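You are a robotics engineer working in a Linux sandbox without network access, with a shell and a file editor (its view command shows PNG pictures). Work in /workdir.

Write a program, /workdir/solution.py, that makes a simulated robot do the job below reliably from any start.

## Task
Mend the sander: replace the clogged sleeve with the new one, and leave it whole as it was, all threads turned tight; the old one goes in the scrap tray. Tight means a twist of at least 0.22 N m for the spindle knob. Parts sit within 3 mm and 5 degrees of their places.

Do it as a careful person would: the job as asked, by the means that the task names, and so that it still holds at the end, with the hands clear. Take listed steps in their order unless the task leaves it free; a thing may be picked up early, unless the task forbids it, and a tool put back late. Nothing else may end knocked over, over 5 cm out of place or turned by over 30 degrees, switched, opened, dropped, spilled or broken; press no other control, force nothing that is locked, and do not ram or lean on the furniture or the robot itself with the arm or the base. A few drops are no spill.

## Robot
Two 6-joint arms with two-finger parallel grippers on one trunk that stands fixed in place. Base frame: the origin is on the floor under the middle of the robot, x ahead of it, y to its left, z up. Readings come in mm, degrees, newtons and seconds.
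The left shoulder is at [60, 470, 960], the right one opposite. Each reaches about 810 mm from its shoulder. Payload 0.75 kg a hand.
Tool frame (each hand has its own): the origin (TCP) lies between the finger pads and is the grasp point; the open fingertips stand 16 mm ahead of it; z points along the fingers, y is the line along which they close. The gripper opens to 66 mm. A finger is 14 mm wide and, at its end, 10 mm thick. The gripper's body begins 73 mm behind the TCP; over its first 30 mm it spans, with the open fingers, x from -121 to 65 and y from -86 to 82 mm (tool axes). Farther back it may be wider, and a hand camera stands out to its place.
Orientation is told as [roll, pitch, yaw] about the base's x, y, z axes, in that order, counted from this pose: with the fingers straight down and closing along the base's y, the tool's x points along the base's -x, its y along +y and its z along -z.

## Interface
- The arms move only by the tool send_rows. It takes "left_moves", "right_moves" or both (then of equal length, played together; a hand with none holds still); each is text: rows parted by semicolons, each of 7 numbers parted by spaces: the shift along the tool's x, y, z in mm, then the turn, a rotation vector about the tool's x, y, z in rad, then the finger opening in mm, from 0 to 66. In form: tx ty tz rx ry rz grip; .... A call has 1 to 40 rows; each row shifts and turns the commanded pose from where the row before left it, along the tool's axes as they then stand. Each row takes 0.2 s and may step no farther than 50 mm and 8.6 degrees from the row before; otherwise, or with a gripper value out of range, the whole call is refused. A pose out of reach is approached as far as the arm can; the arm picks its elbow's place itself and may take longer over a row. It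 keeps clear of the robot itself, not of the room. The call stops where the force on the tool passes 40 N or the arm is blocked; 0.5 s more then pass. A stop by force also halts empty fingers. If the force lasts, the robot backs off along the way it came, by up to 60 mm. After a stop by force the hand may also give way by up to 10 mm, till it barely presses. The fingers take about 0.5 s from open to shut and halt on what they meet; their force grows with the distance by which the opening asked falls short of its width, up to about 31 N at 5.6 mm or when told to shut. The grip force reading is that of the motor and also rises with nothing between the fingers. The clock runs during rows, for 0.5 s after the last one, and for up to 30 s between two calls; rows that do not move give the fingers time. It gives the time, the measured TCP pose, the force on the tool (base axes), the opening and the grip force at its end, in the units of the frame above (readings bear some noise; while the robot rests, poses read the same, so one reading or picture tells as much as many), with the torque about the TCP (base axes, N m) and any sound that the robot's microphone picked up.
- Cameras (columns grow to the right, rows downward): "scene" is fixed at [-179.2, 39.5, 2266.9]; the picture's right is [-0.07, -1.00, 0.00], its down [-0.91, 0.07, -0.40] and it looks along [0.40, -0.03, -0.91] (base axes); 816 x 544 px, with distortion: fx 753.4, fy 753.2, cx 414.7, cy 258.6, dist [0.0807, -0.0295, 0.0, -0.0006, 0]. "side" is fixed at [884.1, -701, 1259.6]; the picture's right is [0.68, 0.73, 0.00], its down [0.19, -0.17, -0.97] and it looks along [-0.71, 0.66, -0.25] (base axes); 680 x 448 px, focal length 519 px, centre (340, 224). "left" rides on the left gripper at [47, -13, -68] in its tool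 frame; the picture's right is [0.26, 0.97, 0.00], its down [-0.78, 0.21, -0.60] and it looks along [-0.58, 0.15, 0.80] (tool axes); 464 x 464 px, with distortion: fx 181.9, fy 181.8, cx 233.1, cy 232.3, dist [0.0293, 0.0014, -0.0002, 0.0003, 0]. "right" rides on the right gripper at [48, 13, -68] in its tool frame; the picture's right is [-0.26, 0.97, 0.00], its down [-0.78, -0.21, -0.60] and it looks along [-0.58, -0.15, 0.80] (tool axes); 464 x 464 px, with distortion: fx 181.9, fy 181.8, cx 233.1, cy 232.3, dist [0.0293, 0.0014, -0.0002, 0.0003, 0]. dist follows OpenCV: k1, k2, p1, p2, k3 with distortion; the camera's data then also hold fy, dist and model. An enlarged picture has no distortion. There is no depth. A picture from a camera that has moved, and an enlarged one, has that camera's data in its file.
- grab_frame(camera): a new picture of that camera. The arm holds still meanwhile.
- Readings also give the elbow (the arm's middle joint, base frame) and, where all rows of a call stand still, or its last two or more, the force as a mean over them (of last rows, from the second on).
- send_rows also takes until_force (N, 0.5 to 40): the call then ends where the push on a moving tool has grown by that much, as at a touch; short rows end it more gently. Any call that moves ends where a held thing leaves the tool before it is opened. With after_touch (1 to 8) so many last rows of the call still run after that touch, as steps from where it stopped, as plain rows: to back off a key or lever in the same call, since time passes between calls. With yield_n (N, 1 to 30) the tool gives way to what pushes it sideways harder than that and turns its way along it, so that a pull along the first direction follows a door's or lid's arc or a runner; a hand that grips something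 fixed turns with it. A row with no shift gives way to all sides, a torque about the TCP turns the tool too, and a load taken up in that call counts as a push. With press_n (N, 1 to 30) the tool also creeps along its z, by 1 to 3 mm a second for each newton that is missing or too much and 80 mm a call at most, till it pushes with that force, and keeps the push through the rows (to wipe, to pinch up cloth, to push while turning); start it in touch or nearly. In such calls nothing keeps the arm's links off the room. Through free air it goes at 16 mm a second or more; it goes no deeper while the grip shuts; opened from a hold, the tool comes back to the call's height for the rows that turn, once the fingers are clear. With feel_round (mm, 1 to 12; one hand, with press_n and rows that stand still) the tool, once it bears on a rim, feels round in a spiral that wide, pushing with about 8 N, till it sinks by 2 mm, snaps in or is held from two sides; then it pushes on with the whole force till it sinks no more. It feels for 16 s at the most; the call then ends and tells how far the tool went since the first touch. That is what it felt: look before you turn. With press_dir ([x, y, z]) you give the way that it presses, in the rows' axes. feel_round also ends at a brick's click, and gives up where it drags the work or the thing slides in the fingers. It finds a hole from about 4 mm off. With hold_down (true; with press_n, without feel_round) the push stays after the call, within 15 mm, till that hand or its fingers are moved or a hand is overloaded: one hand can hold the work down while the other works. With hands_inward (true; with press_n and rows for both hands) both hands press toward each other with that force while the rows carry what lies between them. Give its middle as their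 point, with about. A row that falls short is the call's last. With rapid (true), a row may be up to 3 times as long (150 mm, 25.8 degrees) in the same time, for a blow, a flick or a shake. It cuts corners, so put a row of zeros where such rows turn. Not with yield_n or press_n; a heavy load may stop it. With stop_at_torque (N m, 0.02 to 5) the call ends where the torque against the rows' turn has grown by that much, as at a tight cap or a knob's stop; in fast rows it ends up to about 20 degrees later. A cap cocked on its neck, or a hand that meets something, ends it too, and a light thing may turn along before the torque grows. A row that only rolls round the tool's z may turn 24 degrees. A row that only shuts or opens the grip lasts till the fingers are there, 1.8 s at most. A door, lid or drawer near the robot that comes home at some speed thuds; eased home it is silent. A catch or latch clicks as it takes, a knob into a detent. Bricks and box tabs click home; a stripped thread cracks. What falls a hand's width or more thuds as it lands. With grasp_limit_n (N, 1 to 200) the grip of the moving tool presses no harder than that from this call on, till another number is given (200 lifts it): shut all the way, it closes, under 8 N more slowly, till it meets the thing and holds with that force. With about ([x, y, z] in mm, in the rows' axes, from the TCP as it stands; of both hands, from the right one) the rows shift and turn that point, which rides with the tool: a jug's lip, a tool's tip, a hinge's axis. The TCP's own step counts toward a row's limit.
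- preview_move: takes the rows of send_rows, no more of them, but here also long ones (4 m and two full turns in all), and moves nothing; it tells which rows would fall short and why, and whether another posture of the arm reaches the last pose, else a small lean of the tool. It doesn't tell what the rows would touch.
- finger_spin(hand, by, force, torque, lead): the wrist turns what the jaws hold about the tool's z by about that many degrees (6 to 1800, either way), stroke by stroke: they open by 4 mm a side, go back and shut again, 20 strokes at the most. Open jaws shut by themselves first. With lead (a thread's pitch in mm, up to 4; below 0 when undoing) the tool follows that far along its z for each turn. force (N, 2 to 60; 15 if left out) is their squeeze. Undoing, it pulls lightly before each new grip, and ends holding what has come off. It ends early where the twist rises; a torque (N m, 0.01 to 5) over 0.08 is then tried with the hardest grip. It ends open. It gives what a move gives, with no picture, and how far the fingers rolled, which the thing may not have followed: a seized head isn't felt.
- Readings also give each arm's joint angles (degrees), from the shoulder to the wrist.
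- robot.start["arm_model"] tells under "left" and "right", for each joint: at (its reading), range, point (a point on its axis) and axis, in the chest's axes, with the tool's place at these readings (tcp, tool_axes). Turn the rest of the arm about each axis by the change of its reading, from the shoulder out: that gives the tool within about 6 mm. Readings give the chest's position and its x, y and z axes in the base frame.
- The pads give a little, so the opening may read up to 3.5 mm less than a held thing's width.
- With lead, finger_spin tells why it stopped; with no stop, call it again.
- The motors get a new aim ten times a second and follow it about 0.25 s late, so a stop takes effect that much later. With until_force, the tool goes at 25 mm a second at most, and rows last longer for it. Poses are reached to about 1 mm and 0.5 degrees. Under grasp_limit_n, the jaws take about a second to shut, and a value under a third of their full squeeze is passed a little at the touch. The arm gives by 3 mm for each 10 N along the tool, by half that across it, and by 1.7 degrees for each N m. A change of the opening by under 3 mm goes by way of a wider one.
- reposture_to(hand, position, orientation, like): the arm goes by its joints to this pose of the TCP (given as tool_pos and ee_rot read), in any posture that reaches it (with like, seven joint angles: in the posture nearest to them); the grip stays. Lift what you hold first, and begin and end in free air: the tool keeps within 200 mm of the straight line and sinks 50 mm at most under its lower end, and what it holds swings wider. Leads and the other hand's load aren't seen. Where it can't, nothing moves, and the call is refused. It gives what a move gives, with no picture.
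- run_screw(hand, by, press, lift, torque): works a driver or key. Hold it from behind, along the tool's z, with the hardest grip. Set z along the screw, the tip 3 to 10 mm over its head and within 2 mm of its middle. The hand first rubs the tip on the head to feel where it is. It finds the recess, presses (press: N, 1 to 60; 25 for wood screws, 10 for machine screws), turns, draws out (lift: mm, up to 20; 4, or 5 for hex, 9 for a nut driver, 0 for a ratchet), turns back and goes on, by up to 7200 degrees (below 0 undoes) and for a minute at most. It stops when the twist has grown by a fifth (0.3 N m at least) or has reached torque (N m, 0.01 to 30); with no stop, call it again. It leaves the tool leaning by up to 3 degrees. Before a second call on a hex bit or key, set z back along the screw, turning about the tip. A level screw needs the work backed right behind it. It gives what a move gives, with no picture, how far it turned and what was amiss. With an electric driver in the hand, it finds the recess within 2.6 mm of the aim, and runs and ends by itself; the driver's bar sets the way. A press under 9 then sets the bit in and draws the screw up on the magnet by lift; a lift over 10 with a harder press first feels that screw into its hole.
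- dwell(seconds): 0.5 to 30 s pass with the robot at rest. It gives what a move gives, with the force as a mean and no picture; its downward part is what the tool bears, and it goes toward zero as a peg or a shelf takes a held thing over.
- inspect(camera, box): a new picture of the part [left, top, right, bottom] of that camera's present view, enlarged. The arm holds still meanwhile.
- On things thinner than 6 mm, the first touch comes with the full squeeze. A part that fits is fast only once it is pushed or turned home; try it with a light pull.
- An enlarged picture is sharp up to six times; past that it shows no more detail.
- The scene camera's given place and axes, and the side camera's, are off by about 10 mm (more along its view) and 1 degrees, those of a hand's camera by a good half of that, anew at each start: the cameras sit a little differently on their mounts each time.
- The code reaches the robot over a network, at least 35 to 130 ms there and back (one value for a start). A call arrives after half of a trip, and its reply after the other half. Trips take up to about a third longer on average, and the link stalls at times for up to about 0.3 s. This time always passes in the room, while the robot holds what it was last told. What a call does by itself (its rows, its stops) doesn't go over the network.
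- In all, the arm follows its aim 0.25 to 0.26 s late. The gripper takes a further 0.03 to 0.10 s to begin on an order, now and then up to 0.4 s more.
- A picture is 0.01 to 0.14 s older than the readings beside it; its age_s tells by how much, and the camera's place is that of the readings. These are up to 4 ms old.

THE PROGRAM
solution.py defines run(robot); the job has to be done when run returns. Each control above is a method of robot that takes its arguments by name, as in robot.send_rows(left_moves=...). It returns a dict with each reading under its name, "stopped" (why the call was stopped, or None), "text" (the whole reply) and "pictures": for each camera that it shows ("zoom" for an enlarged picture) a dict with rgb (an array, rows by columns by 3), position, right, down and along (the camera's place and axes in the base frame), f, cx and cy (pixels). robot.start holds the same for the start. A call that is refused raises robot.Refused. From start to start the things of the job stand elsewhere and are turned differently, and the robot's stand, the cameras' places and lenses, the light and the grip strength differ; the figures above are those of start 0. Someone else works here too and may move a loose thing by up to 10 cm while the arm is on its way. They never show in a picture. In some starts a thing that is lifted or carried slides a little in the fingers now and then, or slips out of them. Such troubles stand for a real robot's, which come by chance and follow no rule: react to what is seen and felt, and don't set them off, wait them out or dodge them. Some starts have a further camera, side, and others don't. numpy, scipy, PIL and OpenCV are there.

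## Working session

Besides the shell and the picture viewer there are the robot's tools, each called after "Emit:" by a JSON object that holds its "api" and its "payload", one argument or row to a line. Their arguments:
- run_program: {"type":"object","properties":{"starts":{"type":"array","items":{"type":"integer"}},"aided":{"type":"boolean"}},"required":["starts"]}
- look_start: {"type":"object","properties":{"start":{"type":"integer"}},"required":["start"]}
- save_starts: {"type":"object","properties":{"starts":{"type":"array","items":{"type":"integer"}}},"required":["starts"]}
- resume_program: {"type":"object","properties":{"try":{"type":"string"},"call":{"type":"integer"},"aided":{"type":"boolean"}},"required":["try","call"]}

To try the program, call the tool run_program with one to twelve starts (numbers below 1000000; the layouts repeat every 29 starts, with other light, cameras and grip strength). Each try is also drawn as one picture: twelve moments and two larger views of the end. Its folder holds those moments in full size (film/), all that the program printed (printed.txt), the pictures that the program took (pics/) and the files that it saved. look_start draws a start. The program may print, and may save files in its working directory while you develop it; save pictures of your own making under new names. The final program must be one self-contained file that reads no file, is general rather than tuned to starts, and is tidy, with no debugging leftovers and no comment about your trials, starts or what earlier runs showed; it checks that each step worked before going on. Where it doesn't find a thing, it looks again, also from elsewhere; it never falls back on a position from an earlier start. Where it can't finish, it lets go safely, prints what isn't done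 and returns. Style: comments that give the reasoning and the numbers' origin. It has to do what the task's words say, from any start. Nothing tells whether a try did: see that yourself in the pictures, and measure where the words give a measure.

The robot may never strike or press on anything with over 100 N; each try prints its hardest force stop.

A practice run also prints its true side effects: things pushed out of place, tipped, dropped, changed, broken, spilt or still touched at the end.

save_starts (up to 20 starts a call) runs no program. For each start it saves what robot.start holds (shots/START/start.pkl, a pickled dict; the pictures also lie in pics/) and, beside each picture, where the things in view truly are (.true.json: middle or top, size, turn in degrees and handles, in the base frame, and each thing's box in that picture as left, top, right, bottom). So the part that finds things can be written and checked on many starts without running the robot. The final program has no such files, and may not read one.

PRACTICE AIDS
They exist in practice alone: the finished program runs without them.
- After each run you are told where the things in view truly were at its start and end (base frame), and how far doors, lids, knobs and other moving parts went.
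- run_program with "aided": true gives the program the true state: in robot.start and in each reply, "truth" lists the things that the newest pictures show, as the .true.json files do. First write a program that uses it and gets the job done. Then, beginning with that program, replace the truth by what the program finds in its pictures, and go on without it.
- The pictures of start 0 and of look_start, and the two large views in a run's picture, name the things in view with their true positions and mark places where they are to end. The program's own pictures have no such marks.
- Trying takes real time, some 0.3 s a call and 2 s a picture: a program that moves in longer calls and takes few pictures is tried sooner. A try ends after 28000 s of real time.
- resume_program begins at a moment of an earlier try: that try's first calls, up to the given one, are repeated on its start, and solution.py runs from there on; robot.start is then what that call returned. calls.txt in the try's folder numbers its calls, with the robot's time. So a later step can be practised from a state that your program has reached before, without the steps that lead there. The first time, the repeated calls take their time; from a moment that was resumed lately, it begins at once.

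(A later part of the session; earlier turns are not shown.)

```bash
cd /workdir && cat src/z_dev.py src/m1.py src/x3.py; cat ed.py smoke.py rec.py tt.sh sv.py t4.py
```

```text
# ================================================================ development hooks
import pickle, time as _time, sys as _sys, traceback as _tb, base64 as _b64
np.set_printoptions(suppress=True, linewidth=200, precision=2)
_F = open("trace.txt", "w"); _FITS = []; _ST = dict(calls=0, time=0, truth={}, depth=0)
def T(*a): _F.write(" ".join(map(str, ("%5.1f #%d" % (_ST["time"], _ST["calls"]), "  " * _ST["depth"], *a))) + "\n"); _F.flush()
def f1(v, n=1): return "[" + ",".join("%.*f" % (n, x) for x in np.ravel(v)) + "]"
class Spy:
    def __init__(s, r):
        s.r = r; s.start = r.start; s.Refused = r.Refused; s.note(r.start)
    def note(s, got):
        _ST["time"] = got.get("time", _ST["time"])
        if "left_finger_gap" in got: _ST["gap"] = {h: got[h + "_finger_gap"] for h in ("left", "right")}
        for t in got.get("truth") or []:
            o = _ST["truth"].get(t["name"]); _ST["truth"][t["name"]] = t
            if o and t["name"] in ("spindle sander", "scrap tray", "hand brush", "new sleeve"):
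                d = np.array(t["centre"]) - o["centre"]
                if norm(d) > 2.5 and (t["name"] != "new sleeve" or max(t["centre"][2], o["centre"][2]) < 927): T("MOVED", t["name"], f1(d, 0), t["yaw"] - o["yaw"])
    def __getattr__(s, n):
        def call(**k):
            if n == "send_rows" and _ST.get("drop") is not None:
                key = [x for x in k if x.endswith("_moves")][0]; R = [r.split() for r in k[key].split(";")]
                if float(R[0][6]) == 0 and any(float(x) for r in R for x in r[:6]):
                    if _ST["drop"] < len(R):
                        gap = _ST["gap"][key[:-6]]; R = R[:_ST["drop"] + 1]; R[-1][6] = "%.1f" % min(66, gap + 8); R += [["0"] * 6 + R[-1][6:]] * 2
                        k[key] = ";".join(" ".join(r) for r in R[:40]); T("INJECT"); _ST["drop"] = None
                        got = dict(s.r.send_rows(**k)); got["stopped"] = "injected drop"; _ST["calls"] += 1; s.note(got); return got
                    else: _ST["drop"] -= len(R)
            got = getattr(s.r, n)(**k); _ST["calls"] += 1; s.note(got)
            if got.get("stopped"): T("STOP", got["stopped"][:150])
            return got
        return call
_vi = View.__init__
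def _v(s, pic): _vi(s, pic); s.pic = pic
View.__init__ = _v
def _rec(name):
    f = getattr(Outline, name)
    def g(s, *a, **k):
        out = f(s, *a, **k)
        _FITS.append(dict(call=_ST["calls"], pic=s.view.pic, pieces=[(getattr(h, "name", None) or h.gap, p) for h, p in s.pieces], blockers=[(getattr(h, "name", None) or h.gap, p) for h, p in s.blockers], expected=a[0], out=out))
        d = step_of(inv(a[0]) @ out[0]); _ST["fit"] = "%.2f/%d d%s%s" % (out[1], out[2], f1(d[:3]), f1(deg(d[3:])))
        return out
    setattr(Outline, name, g)
_rec("fit")
def _tr(name):
    t = _ST["truth"].get({"washer": "drum washer", "collar": "spacer collar", "knob": "spindle knob"}.get(name, name)); s = _ST["truth"].get("spindle sander")
    if not t or not s: return ""
    W = pose([*s["centre"][:2], 966], about_z(rad(s["yaw"] + 90))); p = apply(inv(W), t["centre"]); p[2] = (t["foot_top_z"][0] - 966) if t["tilt"] < 2 else p[2] - t["size"][2] / 2
    return "TRUE%s y%d t%s" % (f1(p, 0), (t["yaw"] - s["yaw"] - 90) % 72, t["tilt"])
def _pp(p): return "%s %s y%d l%.1f %s" % (p.name, f1(p.place), deg(yaw_of(p.pose)) % 72, lean(p.pose), _tr(p.name))
def _as(a): return "tip%s gap %.1f/%.0f F%s tw%.2f q%s" % (f1(apply(a.tool, TIP)), a.gap, getattr(a, "gf", 0), f1(a.force, 0), a.twist, f1(deg(a.joints), 0))
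def _wrap(cls, name, after=None, before=False):
    if not hasattr(cls, name): return
    f = getattr(cls, name)
    def g(s, *a, **k):
        if before: T(name.upper(), *[x.name for x in a if isinstance(x, Part)], *[x.hand for x in a if isinstance(x, Arm)])
        c0 = _ST["calls"]; _ST["depth"] += before; _ST["fit"] = ""
        try: out = f(s, *a, **k)
        finally: _ST["depth"] -= before
        if after: T(name, after(s, out, _ST["calls"] - c0, *a))
        return out
    setattr(cls, name, g)
_wrap(Job, "sight", lambda s, o, n, arm, *a: "%s %s patch%s" % (o, _ST["fit"], f1(arm.patch[:3])))
_wrap(Job, "spot", lambda s, o, n, arm, v, p, *a: "%s %s %s" % (o, _ST["fit"], _pp(p)))
_wrap(Job, "check_grasp", lambda s, o, n, arm, *a: "%s %s %s" % (o, _ST["fit"], _pp(arm.held)))
_wrap(Arm, "settle", lambda s, o, n, g, w=0, p=TIP, *a: "%s n=%d %s %s" % (o, n, f1(s.miss(g, p)), _as(s)))
_wrap(Arm, "grip", lambda s, o, n, *a: _as(s))
_wrap(Job, "stroke", lambda s, o, n, *a: _as(s.left))
_wrap(Job, "lower", lambda s, o, n, arm, *a: "n=%d %.1f at%s %s" % (n, o, f1(arm.carried), _as(arm)))
_wrap(Job, "feel_in", lambda s, o, n, arm, *a: "%s n=%d at%s %s" % (o, n, f1(arm.carried), _as(arm)))
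_wrap(Job, "search", lambda s, o, n, arm, p: "n=%d %s" % (n, _pp(p)))
_wrap(Job, "find_tray", lambda s, o, n: "n=%d %s" % (n, f1(s.tray.place)))
_wrap(Job, "plan", lambda s, o, n, arm, p, *a: "%s cost %.1f" % (arm.hand, o[0]) + ("" if o[1] is None else " q%s local %.0f up%s" % (f1(deg(arm.joints_for(p.pose @ inv(o[1]))), 0), deg(np.arctan2(-o[1][0, 2], -o[1][2, 2])), f1(o[2], 2))))
_sc = scan; _SCANS = []
def scan(v, c, sh, b, g):
    n = len(_FITS); o = _sc(v, c, sh, b, g); best = max(_FITS[n:], key=lambda f: f["out"][1] ** 2 * f["out"][2] ** .5)["out"]; del _FITS[n:]
    _SCANS.append(dict(call=_ST["calls"], pic=v.pic, camera=c, shape=sh.name, blockers=[(getattr(h, "name", None) or h.gap, p) for h, p in b], guesses=g, truth=dict(_ST["truth"])))
    T("scan", len(g), f1(np.mean([x[:3, 3] for x in g], 0), 0), "%.2f/%d" % best[1:], f1((c @ best[0])[:3, 3], 0), "l%.0f" % lean(c @ best[0]), len(o)); return o
_RING = []
_fo = Arm.follow
def _f2(s, path, **k):
    try: return _fo(s, path, **k)
    finally: _RING.append("#%d n%d want%s aim%s q%s F%s" % (_ST["calls"], len(path), f1(deg(path[-1])), f1(deg(s.aim)), f1(deg(s.joints)), f1(s.force, 0))); del _RING[:-9]
Arm.follow = _f2
_se = Arm.settle
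def _s2(s, *a, **k):
    ok = False
    try: ok = _se(s, *a, **k); return ok
    finally:
        if not ok and "tries" not in k and len(a) < 4: [T("   move", x) for x in _RING]
Arm.settle = _s2
_ft = fit_tray
def fit_tray(v, c, b, a):
    o = _ft(v, c, b, a); T("fit_tray", f1(a), None if o is None else f1(o[:3, 3]), _tr("scrap tray")); return o
_mi = Trouble.__init__
def _m(s, *a): _mi(s, *a); T("!!!", type(s).__name__, *a)
Trouble.__init__ = _m
_ar = Arm.read
def _r(s, reply): _ar(s, reply); s.gf = reply[s.hand + "_grip_force"]
Arm.read = _r
_wrap(Job, "rise", lambda s, o, n, arm, *a: "n=%d %s" % (n, _as(arm)))
_wrap(Job, "take_bearings", lambda s, o, n, arm, *a: "mount%s zero%s" % (f1(arm.mount[:3, 3]), f1(deg(arm.zero))))
for _n in "pick put_down thread_on unscrew tighten recover let_go withdraw".split(): _wrap(Job, _n, None, True)
import io as _io
_SHAPES = dict(SCRAP_TRAY=SCRAP_TRAY, SLEEVE=SLEEVE, WASHER=WASHER, COLLAR=COLLAR, KNOB=KNOB, Job=Job, Arm=Arm, Part=Part, Camera=Camera, View=View)
class _P(pickle.Pickler):
    def persistent_id(s, o):
        if isinstance(o, Spy): return "robot"
        if isinstance(o, np.ndarray) and o.size > 5000: return "none"
        return next((k for k, v in _SHAPES.items() if v is o), None)
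_CK = {}
def checkpoint(job, name):
    b = _io.BytesIO(); _P(b).dump(job); _CK[name] = (_ST["calls"], b.getvalue()); T("CHECKPOINT", name, "zero", f1(deg(job.left.zero)), f1(deg(job.right.zero)))
def restore(robot, blob):
    class U(pickle.Unpickler):
        def persistent_load(s, k): return robot if k == "robot" else _SHAPES.get(k)
    return U(_io.BytesIO(_b64.b64decode(blob))).load()
def finish():
    for f in _FITS + _SCANS:
        if "rgb" in f["pic"] and "png" not in f["pic"]: f["pic"]["png"] = cv2.imencode(".png", f["pic"]["rgb"])[1]
    for f in _FITS + _SCANS: f["pic"].pop("rgb", None)
    pickle.dump(_SCANS, open("scans.pkl", "wb"))
    pickle.dump(_FITS, open("fits.pkl", "wb")); pickle.dump(_CK, open("ck.pkl", "wb"))
RESUME = None
_run = run
def run(robot):
    try: _run(Spy(robot))
    except Exception as e: T(_tb.format_exc()); print("CRASH", repr(e))
    finish()
_run = run
_hold = Arm.hold; _RNG = []
def _h(s, part, *a):
    _hold(s, part, *a); _ST["drop"] = None
    if _RNG[0].random() < ODDS and len(a) > 1 and _ST.setdefault("n_" + part.name, 0) < 2: _ST["drop"] = int(_RNG[0].integers(7, 26)); _ST["n_" + part.name] += 1
Arm.hold = _h
_rel = Job.release
def _rl(s, arm): _ST["drop"] = None; return _rel(s, arm)
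Job.release = _rl
ODDS = 0.4
print = lambda *a, _p=print: (T("PRINT", *a), None if str(a[0]).startswith("Trying") else _p(str(a[0])[:90]))
def run(robot):
    _RNG.append(np.random.default_rng(int(robot.start["pictures"]["scene"]["rgb"].sum())))
    try: _run(Spy(robot))
    except Exception as e: T(_tb.format_exc()); print("CRASH", repr(e))
    finish()
def sub(f,a,b):
    f={'a':'src/a_geom.py','b':'src/b_vision.py','c':'src/c_arm.py','d':'src/d_job.py','e':'src/e_run.py','z':'src/z_dev.py'}.get(f,f)
    s=open(f).read(); assert s.count(a)==1,(f,a,s.count(a)); open(f,'w').write(s.replace(a,b))
def between(f,a,b,new):
    f={'a':'src/a_geom.py','b':'src/b_vision.py','c':'src/c_arm.py','d':'src/d_job.py','e':'src/e_run.py','z':'src/z_dev.py'}.get(f,f)
    s=open(f).read(); assert s.count(a)==1,(f,a,s.count(a)); i=s.index(a); j=len(s) if b is None else s.index(b,i); open(f,'w').write(s[:i]+new+s[j:])
# runs solution.py against a stub that never moves
import pickle,runpy,os
s=pickle.load(open('/workdir/shots/0/start.pkl','rb'))
class R:
    start=s
    class Refused(Exception): pass
    def grab_frame(self,camera): return dict(pictures={camera:dict(s['pictures'][camera])})
    def inspect(self,camera,box): return dict(pictures={'zoom':dict(s['pictures'][camera])})
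    def send_rows(self,**k): return dict(s,stopped=None)
os.makedirs('/tmp/smoke',exist_ok=True);os.chdir('/tmp/smoke');runpy.run_path('/workdir/solution.py')['run'](R())
# rec.py run : summary of mishaps and what followed
import sys,glob,re
for d in sorted(glob.glob('runs/'+sys.argv[1]+'*')):
    print('==',d[5:]);n=0
    for l in open(d+'/trace.txt'):
        l=re.sub(r' +',' ',l.strip())
        if ' scan ' in l: n+=1
        if 'INJECT' in l or 'injected' in l or 'Trying' in l: continue
        if ' search n' in l: print('  ',l[:130].replace('search ',''),'scans',n);n=0
        elif '!!!' in l or 'Error' in l or 'MOVED' in l or 'LET_GO' in l: print('  ',l[:110])
# tt.sh run pattern before after
grep -v "sight True" runs/$1/trace.txt | grep "^ *[0-9.]* #" | cut -c1-${5:-180} | grep -m1 -B$3 -A$4 -- "$2"
# sv.py run:call ... : redo scans and draw the best fit
from fv import *
SH['tray']=SCRAP_TRAY
def scans(run): return pickle.load(open(sorted(glob.glob('/workdir/runs/'+run+'*'))[0]+'/scans.pkl','rb'))
def setup(s):
    p=dict(s['pic']);p['rgb']=cv2.imdecode(p['png'],1);return View(p),[(shp(n),a) for n,a in s['blockers']]
if __name__=='__main__':
    ims=[]
    for a in sys.argv[1:]:
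        r,c=a.split(':');s=[f for f in scans(r) if f['call']==int(c)][-1];v,b=setup(s);sh=SH[s['shape']]
        o=scan(v,s['camera'],sh,b,s['guesses']);k=480/v.size[0];im=cv2.resize(v.rgb.astype(np.uint8),(480,480))
        if o: im=draw(Outline(v,[(sh,pose())],b),inv(s['camera'])@o[0],k);im=cv2.resize(im,(480,480))
        cv2.putText(im,'%s %d'%(a,len(o)),(5,15),0,.5,(255,255,0),1);ims.append(im)
    save('v/f.png',grid(ims,3))
# offline plan check on the layouts
from dev import *
for f in ('c_arm','d_job'): exec(open(f'/workdir/src/{f}.py').read())
class R: pass
def job_of(i):
    s,T=load(i);r=R();r.start=s;j=Job(r);S=T['spindle sander'];W=upright([*S['centre'][:2],966],rad(S['yaw']+90));j.left.sander=j.right.sander=W
    j.new.pose=pose(apply(inv(W),T['new sleeve']['centre'])-38*UP);t=apply(inv(W),T['tray']['top']);j.tray.pose=upright([*t[:2],BENCH+4],rad(T['tray']['yaw']-S['yaw']-90))
    return j
if __name__=='__main__':
  for i in range(29):
    j=job_of(i);out=[];t=time.time()
    def P(arm,p,d):
        d=np.array(d,float);c,g,up=j.plan(arm,p,d)
        if g is None: out.append('  IMPOSSIBLE   ')
        else:
            tool=p.pose@inv(g);c2,h2=j.best_heading(arm,p,g@p.shape.footing(up),d)
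            out.append('%4.0f/%2.0f %+4.0f%+4.0f'%(c,deg(np.arccos(-tool[2,2])),(deg(heading(tool[:3,1])-np.pi/2-arm.towards(p.place))+180)%360-180,(deg(h2-arm.towards(d))+180)%360-180))
        p.pose=pose(d);p.mounted=False
    for p in (j.knob,j.collar,j.washer,j.old): P(j.left,p,SPOT[p.shape])
    P(j.right,j.old,j.tray.place);P(j.right,j.new,SPOT[SLEEVE])
    for p in (j.new,j.washer,j.collar,j.knob): P(j.left,p,UP*SEAT[p.shape])
    print('%2d'%i,'|'.join(out),'%.1f'%(time.time()-t))
```

```bash
cd /workdir && ls runs | tail -12 && grep -n "MOVED" runs/027_*/trace.txt | cut -c1-140 | head -40; ./tt.sh "027_*20*" "MOVED spindle" 25 12 220
```

```text
026_start25
026_start26
026_start27
026_start28
027_start11
027_start20
027_start23
027_start24
027_start25
027_start26
027_start27
027_start28
runs/027_start20/trace.txt:333:403.0 #351    MOVED spindle sander [4,-18,12] 0.0
runs/027_start20/trace.txt:334:404.9 #353    MOVED spindle sander [-5,18,-13] 0.0
runs/027_start20/trace.txt:557:679.8 #641    MOVED spindle sander [2,5,0] 3.0
runs/027_start20/trace.txt:564:692.2 #650    MOVED spindle sander [2,3,0] 1.0
runs/027_start23/trace.txt:34: 49.6 #35    MOVED spindle sander [2,4,0] 3.0
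359.6 #313    plan right cost 6.0 q[45,24,82,-19,56,50] local 26 up[0.00,0.00,1.00]
361.6 #314    settle True n=1 [1.9,8.2,0.6] tip[58.0,-237.2,15.9] gap 66.0/0 F[-3,-2,-1] tw-0.03 q[45,21,76,-18,64,47]
365.6 #318    settle True n=4 [0.3,1.1,0.1] tip[59.5,-236.4,-1.4] gap 66.0/0 F[-2,-2,-0] tw-0.01 q[45,23,77,-18,62,48]
365.6 #319    spot True 0.97/173 d[0.5,-0.5,-0.7][0.1,0.4,-0.0] new sleeve [56.2,-235.7,-81.3] y0 l0.4 TRUE[55,-232,-78] y23 t0
371.4 #326    settle True n=7 [1.0,1.8,0.4] tip[59.0,-235.5,-34.3] gap 66.0/0 F[-2,-1,-2] tw-0.00 q[45,24,81,-19,57,50]
371.4 #326    settle True n=0 [1.0,2.2,0.4] tip[59.0,-235.5,-34.3] gap 66.0/0 F[-2,-1,-2] tw-0.00 q[45,24,81,-19,57,50]
373.0 #327    grip tip[59.6,-235.5,-33.6] gap 52.8/8 F[-0,-0,-0] tw-0.01 q[45,24,81,-19,57,50]
375.9 #330    rise n=3 tip[60.1,-236.4,-14.1] gap 52.8/8 F[0,0,-2] tw-0.02 q[45,23,78,-19,60,49]
375.9 #331    check_grasp True 0.95/157 d[-0.4,0.1,0.6][-0.1,-0.6,-0.0] new sleeve [58.1,-236.6,-61.3] y71 l0.3 TRUE[57,-232,-57] y22 t0
375.9 #331  PUT_DOWN right
377.9 #332    settle True n=1 [0.9,0.6,0.4] tip[61.0,-236.4,58.5] gap 52.8/8 F[1,0,-2] tw-0.04 q[45,22,66,-17,73,44]
382.4 #335    settle True n=3 [1.6,2.0,0.5] tip[-63.1,-60.3,68.1] gap 52.8/9 F[-2,-3,-1] tw-0.00 q[62,18,70,1,65,1]
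382.4 #335    settle True n=0 [1.6,2.0,0.5] tip[-63.1,-60.3,68.1] gap 52.8/9 F[-2,-3,-1] tw-0.00 q[62,18,70,1,65,1]
382.4 #337    check_grasp True 0.95/156 d[-0.0,0.0,-0.0][-0.0,0.0,-0.0] new sleeve [-64.7,-60.6,25.8] y57 l0.3 TRUE[-66,-60,23] y8 t0
384.3 #338    settle True n=1 [1.8,2.4,0.2] tip[-60.2,-61.6,56.6] gap 52.8/9 F[-1,-1,-0] tw-0.00 q[61,19,73,1,62,-0]
387.4 #342    lower n=4 2.1 at[-61.0,-63.1,2.1] tip[-60.4,-61.8,49.2] gap 52.8/9 F[2,2,4] tw0.01 q[61,18,75,1,60,0]
388.8 #343    grip tip[-60.4,-61.8,48.7] gap 65.8/0 F[2,1,0] tw0.04 q[61,18,75,1,60,0]
388.8 #343    settle True n=0 [0.0,2.5,0.0] tip[-60.4,-61.8,48.7] gap 65.8/0 F[2,1,0] tw0.04 q[61,18,75,1,60,0]
392.9 #347    rise n=4 tip[-60.3,-62.4,97.9] gap 65.8/0 F[-2,-2,-2] tw0.00 q[61,18,66,1,69,0]
392.9 #349    spot True 1.00/179 d[-2.5,1.2,-4.0][0.0,-1.1,-0.0] new sleeve [-62.6,-63.1,-1.9] y57 l1.1 TRUE[-64,-61,0] y8 t0
392.9 #349  plan left cost 2.8 q[-66,23,66,12,73,-40] local 20 up[0.00,0.00,1.00]
398.3 #350  settle True n=1 [3.2,3.3,0.4] tip[-196.2,-523.7,173.9] gap 65.8/0 F[-2,1,-3] tw0.03 q[0,-18,90,-0,109,-0]
398.3 #350  settle True n=0 [3.2,3.3,0.4] tip[-196.2,-523.7,173.9] gap 65.8/0 F[-2,1,-3] tw0.03 q[0,-18,90,-0,109,-0]
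398.3 #350  PICK new sleeve left
398.3 #350    plan left cost 2.8 q[-66,23,66,12,73,-40] local 20 up[0.00,0.00,1.00]
403.0 #351    MOVED spindle sander [4,-18,12] 0.0
404.9 #353    MOVED spindle sander [-5,18,-13] 0.0
406.6 #355    settle True n=5 [1.1,4.0,0.4] tip[-61.3,-66.8,92.6] gap 66.1/0 F[0,-0,-2] tw0.02 q[-66,25,53,12,84,-38]
406.6 #355    settle True n=0 [1.1,4.0,0.4] tip[-61.3,-66.8,92.6] gap 66.1/0 F[0,-0,-2] tw0.02 q[-66,25,53,12,84,-38]
406.6 #357    spot True 0.98/176 d[-1.8,0.4,0.7][0.6,-0.5,0.0] new sleeve [-62.6,-61.4,-1.2] y57 l0.7 TRUE[-64,-60,0] y8 t0
406.6 #357    plan left cost 4.1 q[-66,22,67,11,72,-40] local 20 up[0.00,0.00,1.00]
406.6 #357    settle True n=0 [2.9,5.1,1.3] tip[-60.8,-66.2,92.2] gap 66.1/0 F[0,-0,-2] tw0.02 q[-66,25,53,12,84,-38]
409.6 #359    settle True n=2 [0.4,1.1,0.4] tip[-62.0,-63.2,80.2] gap 66.1/0 F[1,-6,1] tw0.00 q[-66,22,60,11,78,-39]
409.6 #361    spot True 0.99/178 d[-0.4,-0.9,0.6][0.3,-0.3,0.0] new sleeve [-63.0,-61.9,-0.6] y57 l0.5 TRUE[-64,-60,0] y8 t0
411.2 #362    settle True n=1 [0.8,0.9,0.4] tip[-61.2,-62.8,46.8] gap 66.1/0 F[2,-5,1] tw0.03 q[-66,22,67,11,72,-40]
411.2 #362    settle True n=0 [0.8,3.1,0.4] tip[-61.2,-62.8,46.8] gap 66.1/0 F[2,-5,1] tw0.03 q[-66,22,67,11,72,-40]
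413.0 #363    grip tip[-61.1,-61.4,45.5] gap 53.1/8 F[1,-4,0] tw-0.02 q[-66,22,67,11,72,-40]
415.0 #365    rise n=2 tip[-60.8,-60.9,69.7] gap 53.1/8 F[-1,1,-2] tw-0.03 q[-66,22,63,11,77,-39]
```

```bash
cd /workdir && ls runs/027_start20 runs/027_start20/film; sed -n 349,356p runs/027_start20/calls.txt | cut -c1-900; grep -n "take_bearings\|sight " runs/027_start20/trace.txt | sed -n 1,8p | cut -c1-200; grep -n "" runs/027_start20/trace.txt | sed -n 325,345p | cut -c1-200
```

```text
runs/027_start20:
calls.txt
ck.pkl
film
film.png
fits.pkl
pics
printed.txt
scans.pkl
solution.py
trace.txt

runs/027_start20/film:
00_0s.png
01_21s.png
02_57s.png
03_94s.png
04_133s.png
05_187s.png
06_233s.png
07_331s.png
08_455s.png
09_564s.png
10_661s.png
11_751s.png
349 393.1 s grab_frame
350 398.3 s send_rows
351 403.0 s send_rows
352 404.1 s send_rows
353 404.9 s send_rows
354 405.9 s send_rows
355 406.6 s send_rows
356 406.7 s inspect
5:  6.6 #6  sight True 0.92/322 d[-0.7,-0.8,1.3][0.7,0.3,1.6] patch[0.0,0.0,-0.0]
6:  6.6 #6  take_bearings mount[40.3,13.3,-64.5] zero[0.0,0.1,0.1,-0.9,0.2,-0.1]
16: 17.9 #12    sight True 0.97/339 d[0.1,-0.3,0.8][-2.6,0.1,1.1] patch[0.0,-0.0,0.0]
17: 17.9 #12    take_bearings mount[54.9,-13.4,-65.5] zero[0.0,0.6,0.6,1.2,1.3,0.2]
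21: 21.6 #16    sight True 0.97/253 d[-3.1,0.3,-0.5][-0.1,0.2,-0.0] patch[0.3,-0.4,0.0]
24: 23.3 #19    sight True 0.98/262 d[-0.3,0.6,-0.2][0.0,-0.0,-0.0] patch[0.4,-0.6,-0.1]
27: 25.3 #22    sight True 0.94/239 d[0.7,-0.6,0.2][-0.0,-0.0,-0.0] patch[-0.1,-0.1,-0.1]
33: 33.1 #28    sight True 0.95/241 d[-0.6,-0.2,-0.1][0.0,0.2,-0.0] patch[0.1,0.1,-0.1]
325:392.9 #347    rise n=4 tip[-60.3,-62.4,97.9] gap 65.8/0 F[-2,-2,-2] tw0.00 q[61,18,66,1,69,0]
326:392.9 #349    sight True 0.93/161 d[0.1,-0.4,2.7][-0.8,0.3,0.4] patch[-0.7,-0.6,-1.6]
327:392.9 #349    spot True 1.00/179 d[-2.5,1.2,-4.0][0.0,-1.1,-0.0] new sleeve [-62.6,-63.1,-1.9] y57 l1.1 TRUE[-64,-61,0] y8 t0
328:392.9 #349  plan left cost 2.8 q[-66,23,66,12,73,-40] local 20 up[0.00,0.00,1.00]
329:398.3 #350  settle True n=1 [3.2,3.3,0.4] tip[-196.2,-523.7,173.9] gap 65.8/0 F[-2,1,-3] tw0.03 q[0,-18,90,-0,109,-0]
330:398.3 #350  settle True n=0 [3.2,3.3,0.4] tip[-196.2,-523.7,173.9] gap 65.8/0 F[-2,1,-3] tw0.03 q[0,-18,90,-0,109,-0]
331:398.3 #350  PICK new sleeve left
332:398.3 #350    plan left cost 2.8 q[-66,23,66,12,73,-40] local 20 up[0.00,0.00,1.00]
333:403.0 #351    MOVED spindle sander [4,-18,12] 0.0
334:404.9 #353    MOVED spindle sander [-5,18,-13] 0.0
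335:406.6 #355    settle True n=5 [1.1,4.0,0.4] tip[-61.3,-66.8,92.6] gap 66.1/0 F[0,-0,-2] tw0.02 q[-66,25,53,12,84,-38]
336:406.6 #355    settle True n=0 [1.1,4.0,0.4] tip[-61.3,-66.8,92.6] gap 66.1/0 F[0,-0,-2] tw0.02 q[-66,25,53,12,84,-38]
337:406.6 #357    sight True 0.93/211 d[-1.1,-0.5,-0.7][-0.1,0.5,0.1] patch[-0.9,-0.4,-1.6]
338:406.6 #357    spot True 0.98/176 d[-1.8,0.4,0.7][0.6,-0.5,0.0] new sleeve [-62.6,-61.4,-1.2] y57 l0.7 TRUE[-64,-60,0] y8 t0
339:406.6 #357    plan left cost 4.1 q[-66,22,67,11,72,-40] local 20 up[0.00,0.00,1.00]
340:406.6 #357    settle True n=0 [2.9,5.1,1.3] tip[-60.8,-66.2,92.2] gap 66.1/0 F[0,-0,-2] tw0.02 q[-66,25,53,12,84,-38]
341:409.6 #359    settle True n=2 [0.4,1.1,0.4] tip[-62.0,-63.2,80.2] gap 66.1/0 F[1,-6,1] tw0.00 q[-66,22,60,11,78,-39]
342:409.6 #361    sight True 0.95/192 d[0.0,-0.6,0.4][0.0,-0.1,-0.4] patch[-0.2,-0.3,-1.0]
343:409.6 #361    spot True 0.99/178 d[-0.4,-0.9,0.6][0.3,-0.3,0.0] new sleeve [-63.0,-61.9,-0.6] y57 l0.5 TRUE[-64,-60,0] y8 t0
344:411.2 #362    settle True n=1 [0.8,0.9,0.4] tip[-61.2,-62.8,46.8] gap 66.1/0 F[2,-5,1] tw0.03 q[-66,22,67,11,72,-40]
345:411.2 #362    settle True n=0 [0.8,3.1,0.4] tip[-61.2,-62.8,46.8] gap 66.1/0 F[2,-5,1] tw0.03 q[-66,22,67,11,72,-40]
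```

```bash
cd /workdir && python rec.py 027_start23; grep -v "sight True" runs/027_start23/trace.txt | grep "^ *[0-9.]* #" | awk '/search n/{c++} c>=1' | sed -n 1,45p | cut -c1-210
```

```text
== 027_start23
   0.0 #4 n=2 new sleeve [-138.8,-156.7,-76.6] y0 l0.4 TRUE[-141,-154,-78] y49 t0 scans 1
   49.6 #35 MOVED spindle sander [2,4,0] 3.0
   257.4 #226 n=2 clogged sleeve [0.2,-0.2,-1.8] y0 l0.6 TRUE[-0,0,0] y55 t0 scans 1
   407.6 #356 n=11 new sleeve [-139.3,-154.2,-76.4] y0 l0.4 TRUE[-150,-146,-78] y47 t0 scans 6
   495.8 #431 n=5 new sleeve [-64.6,-59.3,-1.3] y0 l0.5 TRUE[-64,-58,0] y54 t0 scans 3
   644.6 #591 !!! Mishap the left arm was stopped (stopped in row 2 (left hand): the held thing left the tool; th
   660.6 #608 n=13 collar [-63.1,1.4,11.6] y52 l89.8 TRUE[-69,-1,3] y29 t90 scans 9
   689.6 #624 !!! Mishap the left arm does not get where it is sent
   706.9 #639 !!! Mishap the left arm cannot lift
   722.6 #654 !!! Mishap the left arm cannot lift
   738.0 #669 !!! Mishap the left arm cannot lift
   754.6 #684 !!! Mishap the left arm cannot lift
   764.2 #692 !!! Mishap the left arm was stopped (stopped in row 3 (left hand): the force on the tool passed its
   782.6 #707 !!! Mishap the left arm cannot lift
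   798.1 #722 !!! Mishap the left arm cannot lift
   813.6 #737 !!! Mishap the left arm cannot lift
   813.6 #737 !!! Trouble too many mishaps with the collar
   829.1 #752 !!! Mishap the left arm cannot lift
   844.5 #767 !!! Mishap the left arm cannot lift
   860.1 #782 !!! Mishap the left arm cannot lift
  0.0 #4  search n=2 new sleeve [-138.8,-156.7,-76.6] y0 l0.4 TRUE[-141,-154,-78] y49 t0
  8.8 #5  settle True n=1 [3.0,5.1,1.3] tip[-161.1,-174.3,174.9] gap 65.9/0 F[-3,-3,-2] tw-0.00 q[61,12,61,-1,90,0]
  8.8 #5  settle True n=0 [3.0,5.1,1.3] tip[-161.1,-174.3,174.9] gap 65.9/0 F[-3,-3,-2] tw-0.00 q[61,12,61,-1,90,0]
  8.8 #6  take_bearings mount[48.4,10.1,-69.4] zero[0.0,0.1,0.1,2.8,0.3,0.3]
  8.8 #6  UNSCREW
 14.4 #7    settle True n=1 [3.2,3.3,1.3] tip[-259.5,-553.7,180.3] gap 65.9/0 F[-2,1,-3] tw0.02 q[0,-19,91,1,109,0]
 14.4 #7    settle True n=0 [3.2,3.3,1.3] tip[-259.5,-553.7,180.3] gap 65.9/0 F[-2,1,-3] tw0.02 q[0,-19,91,1,109,0]
 17.3 #8    settle True n=1 [3.0,3.5,1.2] tip[-48.7,78.6,176.5] gap 65.9/0 F[-2,3,-1] tw0.02 q[-44,-6,83,1,86,-0]
 17.3 #8    settle True n=0 [3.0,3.5,1.2] tip[-48.7,78.6,176.5] gap 65.9/0 F[-2,3,-1] tw0.02 q[-44,-6,83,1,86,-0]
 17.3 #9    take_bearings mount[52.8,-14.2,-62.3] zero[0.0,-0.5,-0.5,2.6,-1.3,0.3]
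 20.4 #10    settle True n=1 [1.9,1.1,0.4] tip[0.3,-1.9,143.1] gap 65.9/0 F[-3,4,-2] tw-0.00 q[-43,14,62,-2,88,-0]
 20.4 #10    settle True n=0 [1.9,1.1,0.4] tip[0.3,-1.9,143.1] gap 65.9/0 F[-3,4,-2] tw-0.00 q[-43,14,62,-2,88,-0]
 21.5 #11    grip tip[0.9,-2.1,142.9] gap 56.0/0 F[-2,3,-2] tw0.02 q[-43,14,62,-2,88,-0]
 21.5 #13    spot True 0.96/107 d[0.0,0.0,-0.0][-0.1,-0.3,-18.3] knob [0.1,-0.1,100.0] y53 l0.3 TRUE[0,0,100] y54 t0
 24.3 #15    settle True n=2 [0.4,0.7,0.2] tip[0.3,0.3,118.7] gap 56.0/0 F[-2,2,-1] tw0.00 q[-43,18,59,-2,94,-1]
 24.3 #17    spot True 0.98/108 d[-0.1,0.0,0.1][-0.2,-0.2,-0.0] knob [0.0,-0.1,100.0] y53 l0.2 TRUE[0,0,100] y54 t0
 26.4 #18    settle True n=1 [0.5,0.8,0.1] tip[-1.3,2.7,95.3] gap 56.0/0 F[-2,4,-4] tw0.02 q[-43,28,47,-2,108,-2]
 26.4 #20    spot True 0.97/105 d[-0.0,0.1,0.0][-0.2,-0.1,-0.1] knob [0.0,-0.1,100.1] y53 l0.2 TRUE[0,0,100] y54 t0
 33.4 #25    settle False n=4 [1.6,2.9,0.4] tip[4.8,-1.1,93.1] gap 56.0/0 F[2,-3,1] tw0.02 q[-43,28,46,-2,108,137]
 35.0 #26    grip tip[4.1,-1.6,93.1] gap 36.3/33 F[3,-4,-1] tw-0.03 q[-43,28,46,-2,108,137]
 38.2 #27    stroke tip[-1.9,-5.8,94.2] gap 36.3/33 F[3,-6,0] tw0.10 q[-44,28,47,-2,108,-150]
 39.2 #28    grip tip[0.2,-3.7,94.1] gap 54.0/0 F[2,-3,1] tw0.01 q[-43,28,47,-2,108,-150]
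 39.2 #30    spot True 0.98/103 d[0.0,0.0,-0.0][0.1,-0.3,-0.4] knob [-0.0,0.0,101.0] y52 l0.3 TRUE[0,0,101] y52 t0
 44.8 #33    settle True n=2 [0.5,1.4,0.3] tip[2.9,-0.8,98.4] gap 54.0/0 F[-1,2,-2] tw-0.01 q[-44,28,46,-2,108,138]
 46.4 #34    grip tip[1.5,-1.3,98.1] gap 35.8/32 F[-1,2,-0] tw-0.08 q[-44,28,46,-1,109,138]
 49.6 #35    MOVED spindle sander [2,4,0] 3.0
 49.6 #35    stroke tip[2.6,0.7,99.4] gap 35.8/33 F[-1,5,2] tw0.04 q[-43,28,45,-2,110,-149]
 50.6 #36    grip tip[-3.2,-4.4,98.9] gap 53.8/0 F[2,-3,2] tw-0.01 q[-44,28,46,-2,109,-149]
 50.6 #38    spot True 0.98/108 d[0.1,0.0,-0.2][-0.0,-0.3,-1.7] knob [-0.0,0.2,101.9] y49 l0.3 TRUE[-0,0,102] y49 t0
 55.6 #40    settle True n=1 [0.6,1.8,0.2] tip[3.7,-1.2,99.7] gap 53.8/0 F[-0,-0,0] tw-0.02 q[-43,28,45,-2,109,139]
 57.1 #41    grip tip[3.6,-1.7,99.7] gap 35.8/33 F[4,-7,4] tw0.02 q[-43,28,45,-2,109,139]
 60.4 #42    stroke tip[-0.4,-4.2,101.4] gap 35.8/33 F[4,-6,6] tw0.06 q[-43,28,45,-2,109,-148]
 61.4 #43    grip tip[0.2,-3.8,101.4] gap 54.1/0 F[1,-2,1] tw0.03 q[-43,28,45,-2,109,-148]
 61.4 #45    spot True 0.98/106 d[-0.5,0.0,0.1][-0.1,-0.3,-0.3] knob [-0.0,-0.2,103.0] y48 l0.4 TRUE[-0,0,103] y48 t0
 65.3 #46    settle True n=0 [0.8,0.1,0.7] tip[3.0,-0.4,98.9] gap 54.1/0 F[-2,4,-2] tw0.01 q[-43,28,46,-2,109,139]
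 66.4 #47    grip tip[2.4,-1.9,98.4] gap 36.1/32 F[3,-3,4] tw-0.01 q[-43,28,46,-2,109,140]
 69.6 #48    stroke tip[-0.4,-3.4,98.9] gap 36.1/32 F[2,-3,4] tw0.01 q[-43,28,46,-2,109,-148]
 70.6 #49    grip tip[-0.6,-3.7,99.4] gap 53.9/0 F[-0,0,-1] tw-0.01 q[-43,28,46,-2,109,-148]
 70.6 #51    spot True 0.99/106 d[-0.5,0.1,0.0][-0.2,-0.5,-0.0] knob [-0.1,-0.6,104.0] y48 l0.5 TRUE[-0,0,104] y48 t0
 74.6 #52    settle True n=0 [0.9,0.6,0.7] tip[3.8,-0.6,99.4] gap 53.9/0 F[-1,1,-1] tw0.06 q[-43,28,46,-2,109,140]
 76.2 #53    grip tip[3.4,-1.7,99.4] gap 36.0/33 F[-1,-1,-1] tw-0.02 q[-43,28,46,-2,109,140]
 79.4 #54    stroke tip[-0.2,-3.6,100.2] gap 36.0/33 F[-0,-1,4] tw0.01 q[-43,28,46,-2,109,-146]
 80.4 #55    grip tip[0.1,-3.9,100.2] gap 54.1/0 F[1,-2,1] tw-0.01 q[-43,28,46,-2,109,-147]
 80.4 #57    spot True 0.99/107 d[-0.2,0.0,0.0][-0.1,-0.5,0.2] knob [-0.1,-0.6,105.0] y47 l0.5 TRUE[-0,0,105] y47 t0
 84.6 #58    settle True n=0 [0.5,1.2,0.8] tip[2.8,-1.8,99.8] gap 54.1/0 F[-0,1,-1] tw-0.01 q[-43,28,46,-2,109,141]
```

```bash
cd /workdir && grep -v "sight True" runs/027_start23/trace.txt | grep "^ *[0-9.]* #" | awk '$1>644 && $1<710' | cut -c1-200 | head -40
```

```text
644.6 #591    STOP stopped in row 2 (left hand): the held thing left the tool; the commanded pose is now the measured one
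644.6 #591    !!! Mishap the left arm was stopped (stopped in row 2 (left hand): the held thing left the tool; the commanded pose is now the measured one)
644.6 #591       move #580 n1 want[-59.6,3.8,105.1,24.5,50.7,-54.9] aim[-59.4,4.7,104.9,24.3,50.4,-56.1] q[-59.6,3.9,105.2,24.5,50.5,-55.0] F[-0,-1,-1]
644.6 #591       move #581 n1 want[-59.6,4.0,105.6,24.8,50.0,-55.3] aim[-59.4,4.8,105.4,24.7,49.9,-56.4] q[-59.4,3.9,105.2,24.5,50.4,-54.9] F[0,-2,-0]
644.6 #591       move #582 n1 want[-59.6,4.0,105.6,24.8,50.0,-55.3] aim[-59.5,4.9,105.8,25.0,49.6,-56.8] q[-59.4,3.9,105.8,25.0,49.9,-55.4] F[1,-1,0]
644.6 #591       move #583 n1 want[-59.6,4.0,105.6,24.8,50.0,-55.3] aim[-59.7,5.0,105.6,24.8,49.7,-56.8] q[-59.5,3.9,105.8,25.0,50.0,-55.5] F[0,0,-1]
644.6 #591       move #585 n2 want[-59.6,3.3,104.5,24.3,51.7,-54.5] aim[-59.7,4.4,104.4,24.1,51.4,-55.7] q[-59.7,3.9,105.0,24.6,51.8,-55.1] F[-0,-0,-2]
644.6 #591       move #586 n2 want[-59.6,3.2,104.2,24.1,52.2,-54.2] aim[-59.6,3.7,103.6,23.6,51.8,-54.8] q[-59.7,3.5,103.9,24.1,52.3,-53.8] F[0,0,-2]
644.6 #591       move #587 n2 want[-59.6,2.8,103.2,23.6,53.4,-53.5] aim[-59.5,3.0,102.9,23.1,52.9,-54.4] q[-59.7,2.7,103.5,23.6,53.3,-53.6] F[0,0,-2]
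644.6 #591       move #590 n5 want[-59.7,0.6,86.0,19.1,71.3,-44.7] aim[-59.5,0.9,85.4,18.6,70.9,-45.5] q[-59.8,0.6,85.8,18.9,71.3,-44.5] F[0,0,-2]
644.6 #591       move #591 n9 want[-43.1,4.2,79.0,-1.7,69.0,-2.6] aim[-59.4,0.9,84.8,18.3,71.1,-45.4] q[-59.7,0.6,85.2,18.6,71.5,-44.4] F[-0,-1,1]
644.6 #591  PRINT Trying again: the left arm was stopped (stopped in row 2 (left hand): the held thing left the tool; the commanded pose is now the measured one)
644.6 #591  RECOVER collar
646.2 #592    grip tip[-71.5,-5.1,132.3] gap 0.3/26 F[1,-1,2] tw-0.01 q[-60,1,85,19,72,-44]
648.2 #594    rise n=2 tip[-71.9,-4.3,147.6] gap 0.3/26 F[-0,2,-1] tw0.02 q[-60,1,82,18,74,-43]
649.5 #595    grip tip[-72.2,-4.6,148.2] gap 66.1/0 F[-0,0,-0] tw-0.02 q[-60,1,82,18,74,-43]
649.5 #597    scan 9 [0,0,100] 0.19/15 [-15,17,110] l2 0
649.5 #598    scan 132 [-82,1,-10] 0.65/52 [-69,-2,10] l90 0
649.5 #599    scan 143 [-76,-101,-32] 0.47/20 [-78,-133,-67] l88 0
649.5 #600    scan 143 [-76,103,-32] 0.26/21 [-19,49,13] l91 0
649.5 #601    scan 99 [32,1,10] 0.40/32 [-22,-28,10] l94 0
649.5 #602    scan 132 [32,-104,-29] 0.20/7 [39,-55,11] l91 0
649.5 #603    scan 132 [32,106,-29] 0.38/30 [-2,97,12] l90 0
660.6 #605    settle True n=2 [4.6,0.6,0.4] tip[6.3,354.0,176.2] gap 66.1/0 F[3,-1,2] tw-0.01 q[0,-18,90,-0,109,-0]
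660.6 #605    settle True n=0 [4.6,0.6,0.4] tip[6.3,354.0,176.2] gap 66.1/0 F[3,-1,2] tw-0.01 q[0,-18,90,-0,109,-0]
660.6 #607    scan 9 [0,0,100] 0.18/13 [-1,-15,93] l3 0
660.6 #608    scan 132 [-82,1,-10] 0.88/71 [-68,-4,12] l90 1
660.6 #608    search n=13 collar [-63.1,1.4,11.6] y52 l89.8 TRUE[-69,-1,3] y29 t90
660.6 #608  plan left cost 60.1 q[-67,42,55,41,117,44] local 38 up[0.00,0.00,1.00]
660.6 #608  PICK collar left
660.6 #608    plan left cost 60.1 q[-67,42,55,41,117,44] local 38 up[0.00,0.00,1.00]
680.6 #616    settle False n=8 [20.4,30.6,9.6] tip[-67.8,23.5,61.7] gap 66.1/0 F[-0,2,-1] tw-0.02 q[-68,39,54,48,126,55]
680.6 #616       move #605 n1 want[-0.0,-19.0,91.0,0.0,109.0,0.0] aim[-0.5,-19.5,91.9,-0.5,108.8,-2.0] q[0.2,-18.0,90.0,-0.0,109.2,-0.1] F[3,-1,2]
680.6 #616       move #609 n16 want[-67.8,41.1,40.8,47.6,127.7,56.2] aim[-68.4,39.6,42.8,47.0,127.3,54.3] q[-68.7,37.3,47.8,47.2,125.6,53.6] F[-0,6,-2]
680.6 #616       move #610 n2 want[-67.8,41.1,40.8,47.6,127.7,56.2] aim[-67.5,43.4,35.8,47.4,129.3,56.9] q[-68.6,38.2,46.4,47.3,125.6,53.9] F[-1,5,-2]
680.6 #616       move #611 n2 want[-67.8,41.1,40.8,47.6,127.7,56.2] aim[-66.6,46.4,33.8,47.7,131.4,59.2] q[-67.9,39.1,48.8,46.4,125.3,53.9] F[0,-2,1]
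680.6 #616       move #612 n2 want[-67.8,41.1,40.8,47.6,127.7,56.2] aim[-66.5,48.1,33.8,48.8,133.8,61.4] q[-67.9,39.2,51.4,46.6,125.3,54.3] F[-0,-1,-0]
680.6 #616       move #613 n3 want[-67.8,41.1,40.8,47.6,127.7,56.2] aim[-66.4,48.1,33.8,49.8,134.7,63.2] q[-67.7,39.3,53.7,47.3,125.6,55.3] F[1,3,0]
680.6 #616       move #614 n3 want[-67.8,41.1,40.8,47.6,127.7,56.2] aim[-66.4,48.1,33.8,50.0,134.7,63.2] q[-67.7,39.3,53.4,47.5,125.8,55.3] F[-1,2,-1]
680.6 #616       move #615 n3 want[-67.8,41.1,40.8,47.6,127.7,56.2] aim[-66.5,48.1,33.8,50.1,134.7,63.2] q[-67.6,39.3,53.8,47.6,125.7,55.3] F[-1,3,-1]
```

```bash
cd /workdir && cat fv.py dev.py util.py | head -80; python rec.py 027_start26 | head -24; python rec.py 027_start27 | head -24
```

```text
# fv.py run:call ... : draw fits
from dev import *
SH={s.name:s for s in (SANDER,SLEEVE,WASHER,COLLAR,KNOB)}
def shp(n): return SH.get(n) or (Fingers(n) if not isinstance(n,str) else globals()[n.upper()])
def fits(run):
    r=sorted(glob.glob('/workdir/runs/'+run+'*'))[0]
    return pickle.load(open(r+'/fits.pkl','rb'))
def outl(f):
    p=dict(f['pic']);p['rgb']=cv2.imdecode(p['png'],1)
    pcs=[(KNOB_BULK if n=='knob' and k else shp(n),a) for k,(n,a) in enumerate(f['pieces'])]
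    return Outline(View(p),pcs,[(shp(n),a) for n,a in f['blockers']])
if __name__=='__main__':
    ims=[]
    for a in sys.argv[1:]:
        r,c=a.split(':');f=[f for f in fits(r) if f['call']==int(c)][-1];o=outl(f);k=480/o.view.size[0]
        im=draw(o,f['out'][0],k);cv2.putText(im,'%s %.2f/%d'%(a,f['out'][1],f['out'][2]),(5,15),0,.5,(255,255,0),1);ims.append(im)
    save('v/f.png',grid(ims,3))
import sys,glob,time
from util import *
for f in ('a_geom','b_vision'): exec(open(f'/workdir/src/{f}.py').read())
np.set_printoptions(suppress=True,linewidth=170,precision=2)
def draw(o,placed,k=1,col=(0,255,0),im=None):
    v=o.view
    if im is None: im=cv2.resize(v.rgb.astype(np.uint8),None,fx=k,fy=k,interpolation=cv2.INTER_CUBIC)
    e=o.visible(placed)
    for a in v.pixels(apply(placed,e[:,:3])): cv2.circle(im,tuple(np.round(((a+.5)*k-.5)*8).astype(int).tolist()),8,col,-1,cv2.LINE_AA,3)
    return im
def fkq(q,h='left'):
    q=rad(q);s=-1 if h=='left' else 1
    R=about_z(s*q[0])@about_y(q[1]);p=np.array([60,-s*470,960.])+R@[59.55,0,300]
    R=R@about_y(q[3]);p=p+R@[0,0,300];R=R@about_z(s*q[4])@about_y(q[5])@about_z(s*q[6])
    return pose(p+R@[0,0,199.7],R)
def log(r): return pickle.load(open(f'/workdir/runs/{r}/log.pkl','rb'))
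import pickle, numpy as np, json, cv2, os
def load(i):
    s=pickle.load(open(f'/workdir/shots/{i}/start.pkl','rb'))
    T={}
    for c in s['pictures']:
        for t in json.load(open(f'/workdir/shots/{i}/pics/000_{c}.true.json'))['things']:
            T.setdefault(t['name'],t)
    return s,T
def save(path,rgb): cv2.imwrite(path,np.ascontiguousarray(rgb[...,::-1]))
def grid(ims,n):
    h=max(i.shape[0] for i in ims); w=max(i.shape[1] for i in ims)
    rows=(len(ims)+n-1)//n
    out=np.zeros((rows*h,n*w,3),np.uint8)
    for k,i in enumerate(ims):
        if i.ndim==2: i=np.dstack([i]*3)
        out[(k//n)*h:(k//n)*h+i.shape[0],(k%n)*w:(k%n)*w+i.shape[1]]=i
    return out
== 027_start26
   0.0 #4 n=2 new sleeve [-127.6,-195.7,-88.0] y71 l1.6 TRUE[-131,-196,-78] y59 t0 scans 1
   172.0 #156 n=3 collar [-71.5,-1.8,0.3] y0 l0.8 TRUE[-70,-1,0] y6 t0 scans 2
   240.7 #229 n=5 clogged sleeve [-60.4,-64.0,-2.6] y71 l0.8 TRUE[-61,-63,0] y4 t0 scans 3
   496.4 #509 n=22 collar [-213.4,-19.9,-76.7] y17 l84.1 TRUE[-199,-170,-78] y47 t180 scans 19
   523.6 #515 !!! Mishap the collar is not where it should be
   546.3 #545 n=23 collar [-213.2,-19.6,-78.3] y17 l84.1 TRUE[-199,-170,-78] y47 t180 scans 21
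   572.6 #551 !!! Mishap the collar is not where it should be
   594.3 #581 n=23 collar [-213.2,-19.7,-78.2] y17 l84.1 TRUE[-199,-170,-78] y47 t180 scans 21
   618.9 #585 !!! Mishap the collar is not where it should be
   642.5 #616 n=23 collar [-213.1,-19.6,-78.5] y17 l84.1 TRUE[-199,-170,-78] y47 t180 scans 21
   667.0 #620 !!! Mishap the collar is not where it should be
   689.8 #651 n=23 collar [-213.2,-19.6,-78.3] y17 l84.1 TRUE[-199,-170,-78] y47 t180 scans 21
   719.9 #658 !!! Mishap the collar is not where it should be
   744.8 #685 n=20 collar [-154.3,160.6,-74.9] y9 l84.4 TRUE[-199,-170,-78] y47 t180 scans 18
   773.9 #692 !!! Mishap the collar is not where it should be
   794.4 #716 n=17 collar [-213.4,-19.9,-76.7] y17 l84.1 TRUE[-199,-170,-78] y47 t180 scans 15
   821.0 #720 !!! Mishap the collar is not where it should be
   845.1 #751 n=23 collar [-213.2,-19.7,-78.2] y17 l84.1 TRUE[-199,-170,-78] y47 t180 scans 21
   877.6 #758 !!! Mishap the collar is not where it should be
   903.8 #788 n=23 collar [-213.3,-19.7,-77.6] y17 l84.1 TRUE[-199,-170,-78] y47 t180 scans 21
   932.9 #792 !!! Mishap the collar is not where it should be
   932.9 #792 !!! Trouble too many mishaps with the collar
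== 027_start27
   4.8 #5 n=2 new sleeve [19.0,-185.6,-77.7] y0 l0.5 TRUE[19,-184,-78] y70 t0 scans 1
   214.7 #187 n=3 washer [-48.4,50.5,1.6] y0 l0.9 TRUE[-45,50,0] y50 t0 scans 2
   251.4 #218 n=3 washer [-62.9,60.9,-0.1] y0 l1.1 TRUE[-61,61,0] y36 t0 scans 2
   589.2 #585 n=31 collar [255.8,-81.4,-67.7] y2 l86.5 TRUE[-27,443,-226] y29 t0 scans 28
   630.7 #590 !!! Mishap the left arm was stopped (stopped in row 1 (left hand): the arm was blocked (forearm on 
   645.9 #622 n=24 collar [255.8,-81.4,-67.5] y2 l86.5 TRUE[-27,443,-226] y29 t0 scans 21
   687.9 #627 !!! Mishap the left arm was stopped (stopped in row 1 (left hand): the arm was blocked (forearm on 
   708.7 #648 n=13 collar [-34.3,-101.5,13.0] y53 l94.4 TRUE[-27,443,-226] y29 t0 scans 4
   744.7 #670 !!! Mishap the fingers did not close on the collar
   761.9 #685 !!! Mishap the left arm cannot lift
   772.9 #696 !!! Mishap the left arm cannot lift
   783.8 #707 !!! Mishap the left arm cannot lift
   795.7 #719 !!! Mishap the left arm cannot lift
   807.8 #731 !!! Mishap the left arm cannot lift
   820.0 #743 !!! Mishap the left arm cannot lift
   820.0 #743 !!! Trouble too many mishaps with the collar
   832.9 #756 !!! Mishap the left arm cannot lift
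   849.3 #769 !!! Mishap the left arm cannot lift
   862.0 #781 !!! Mishap the left arm cannot lift
```

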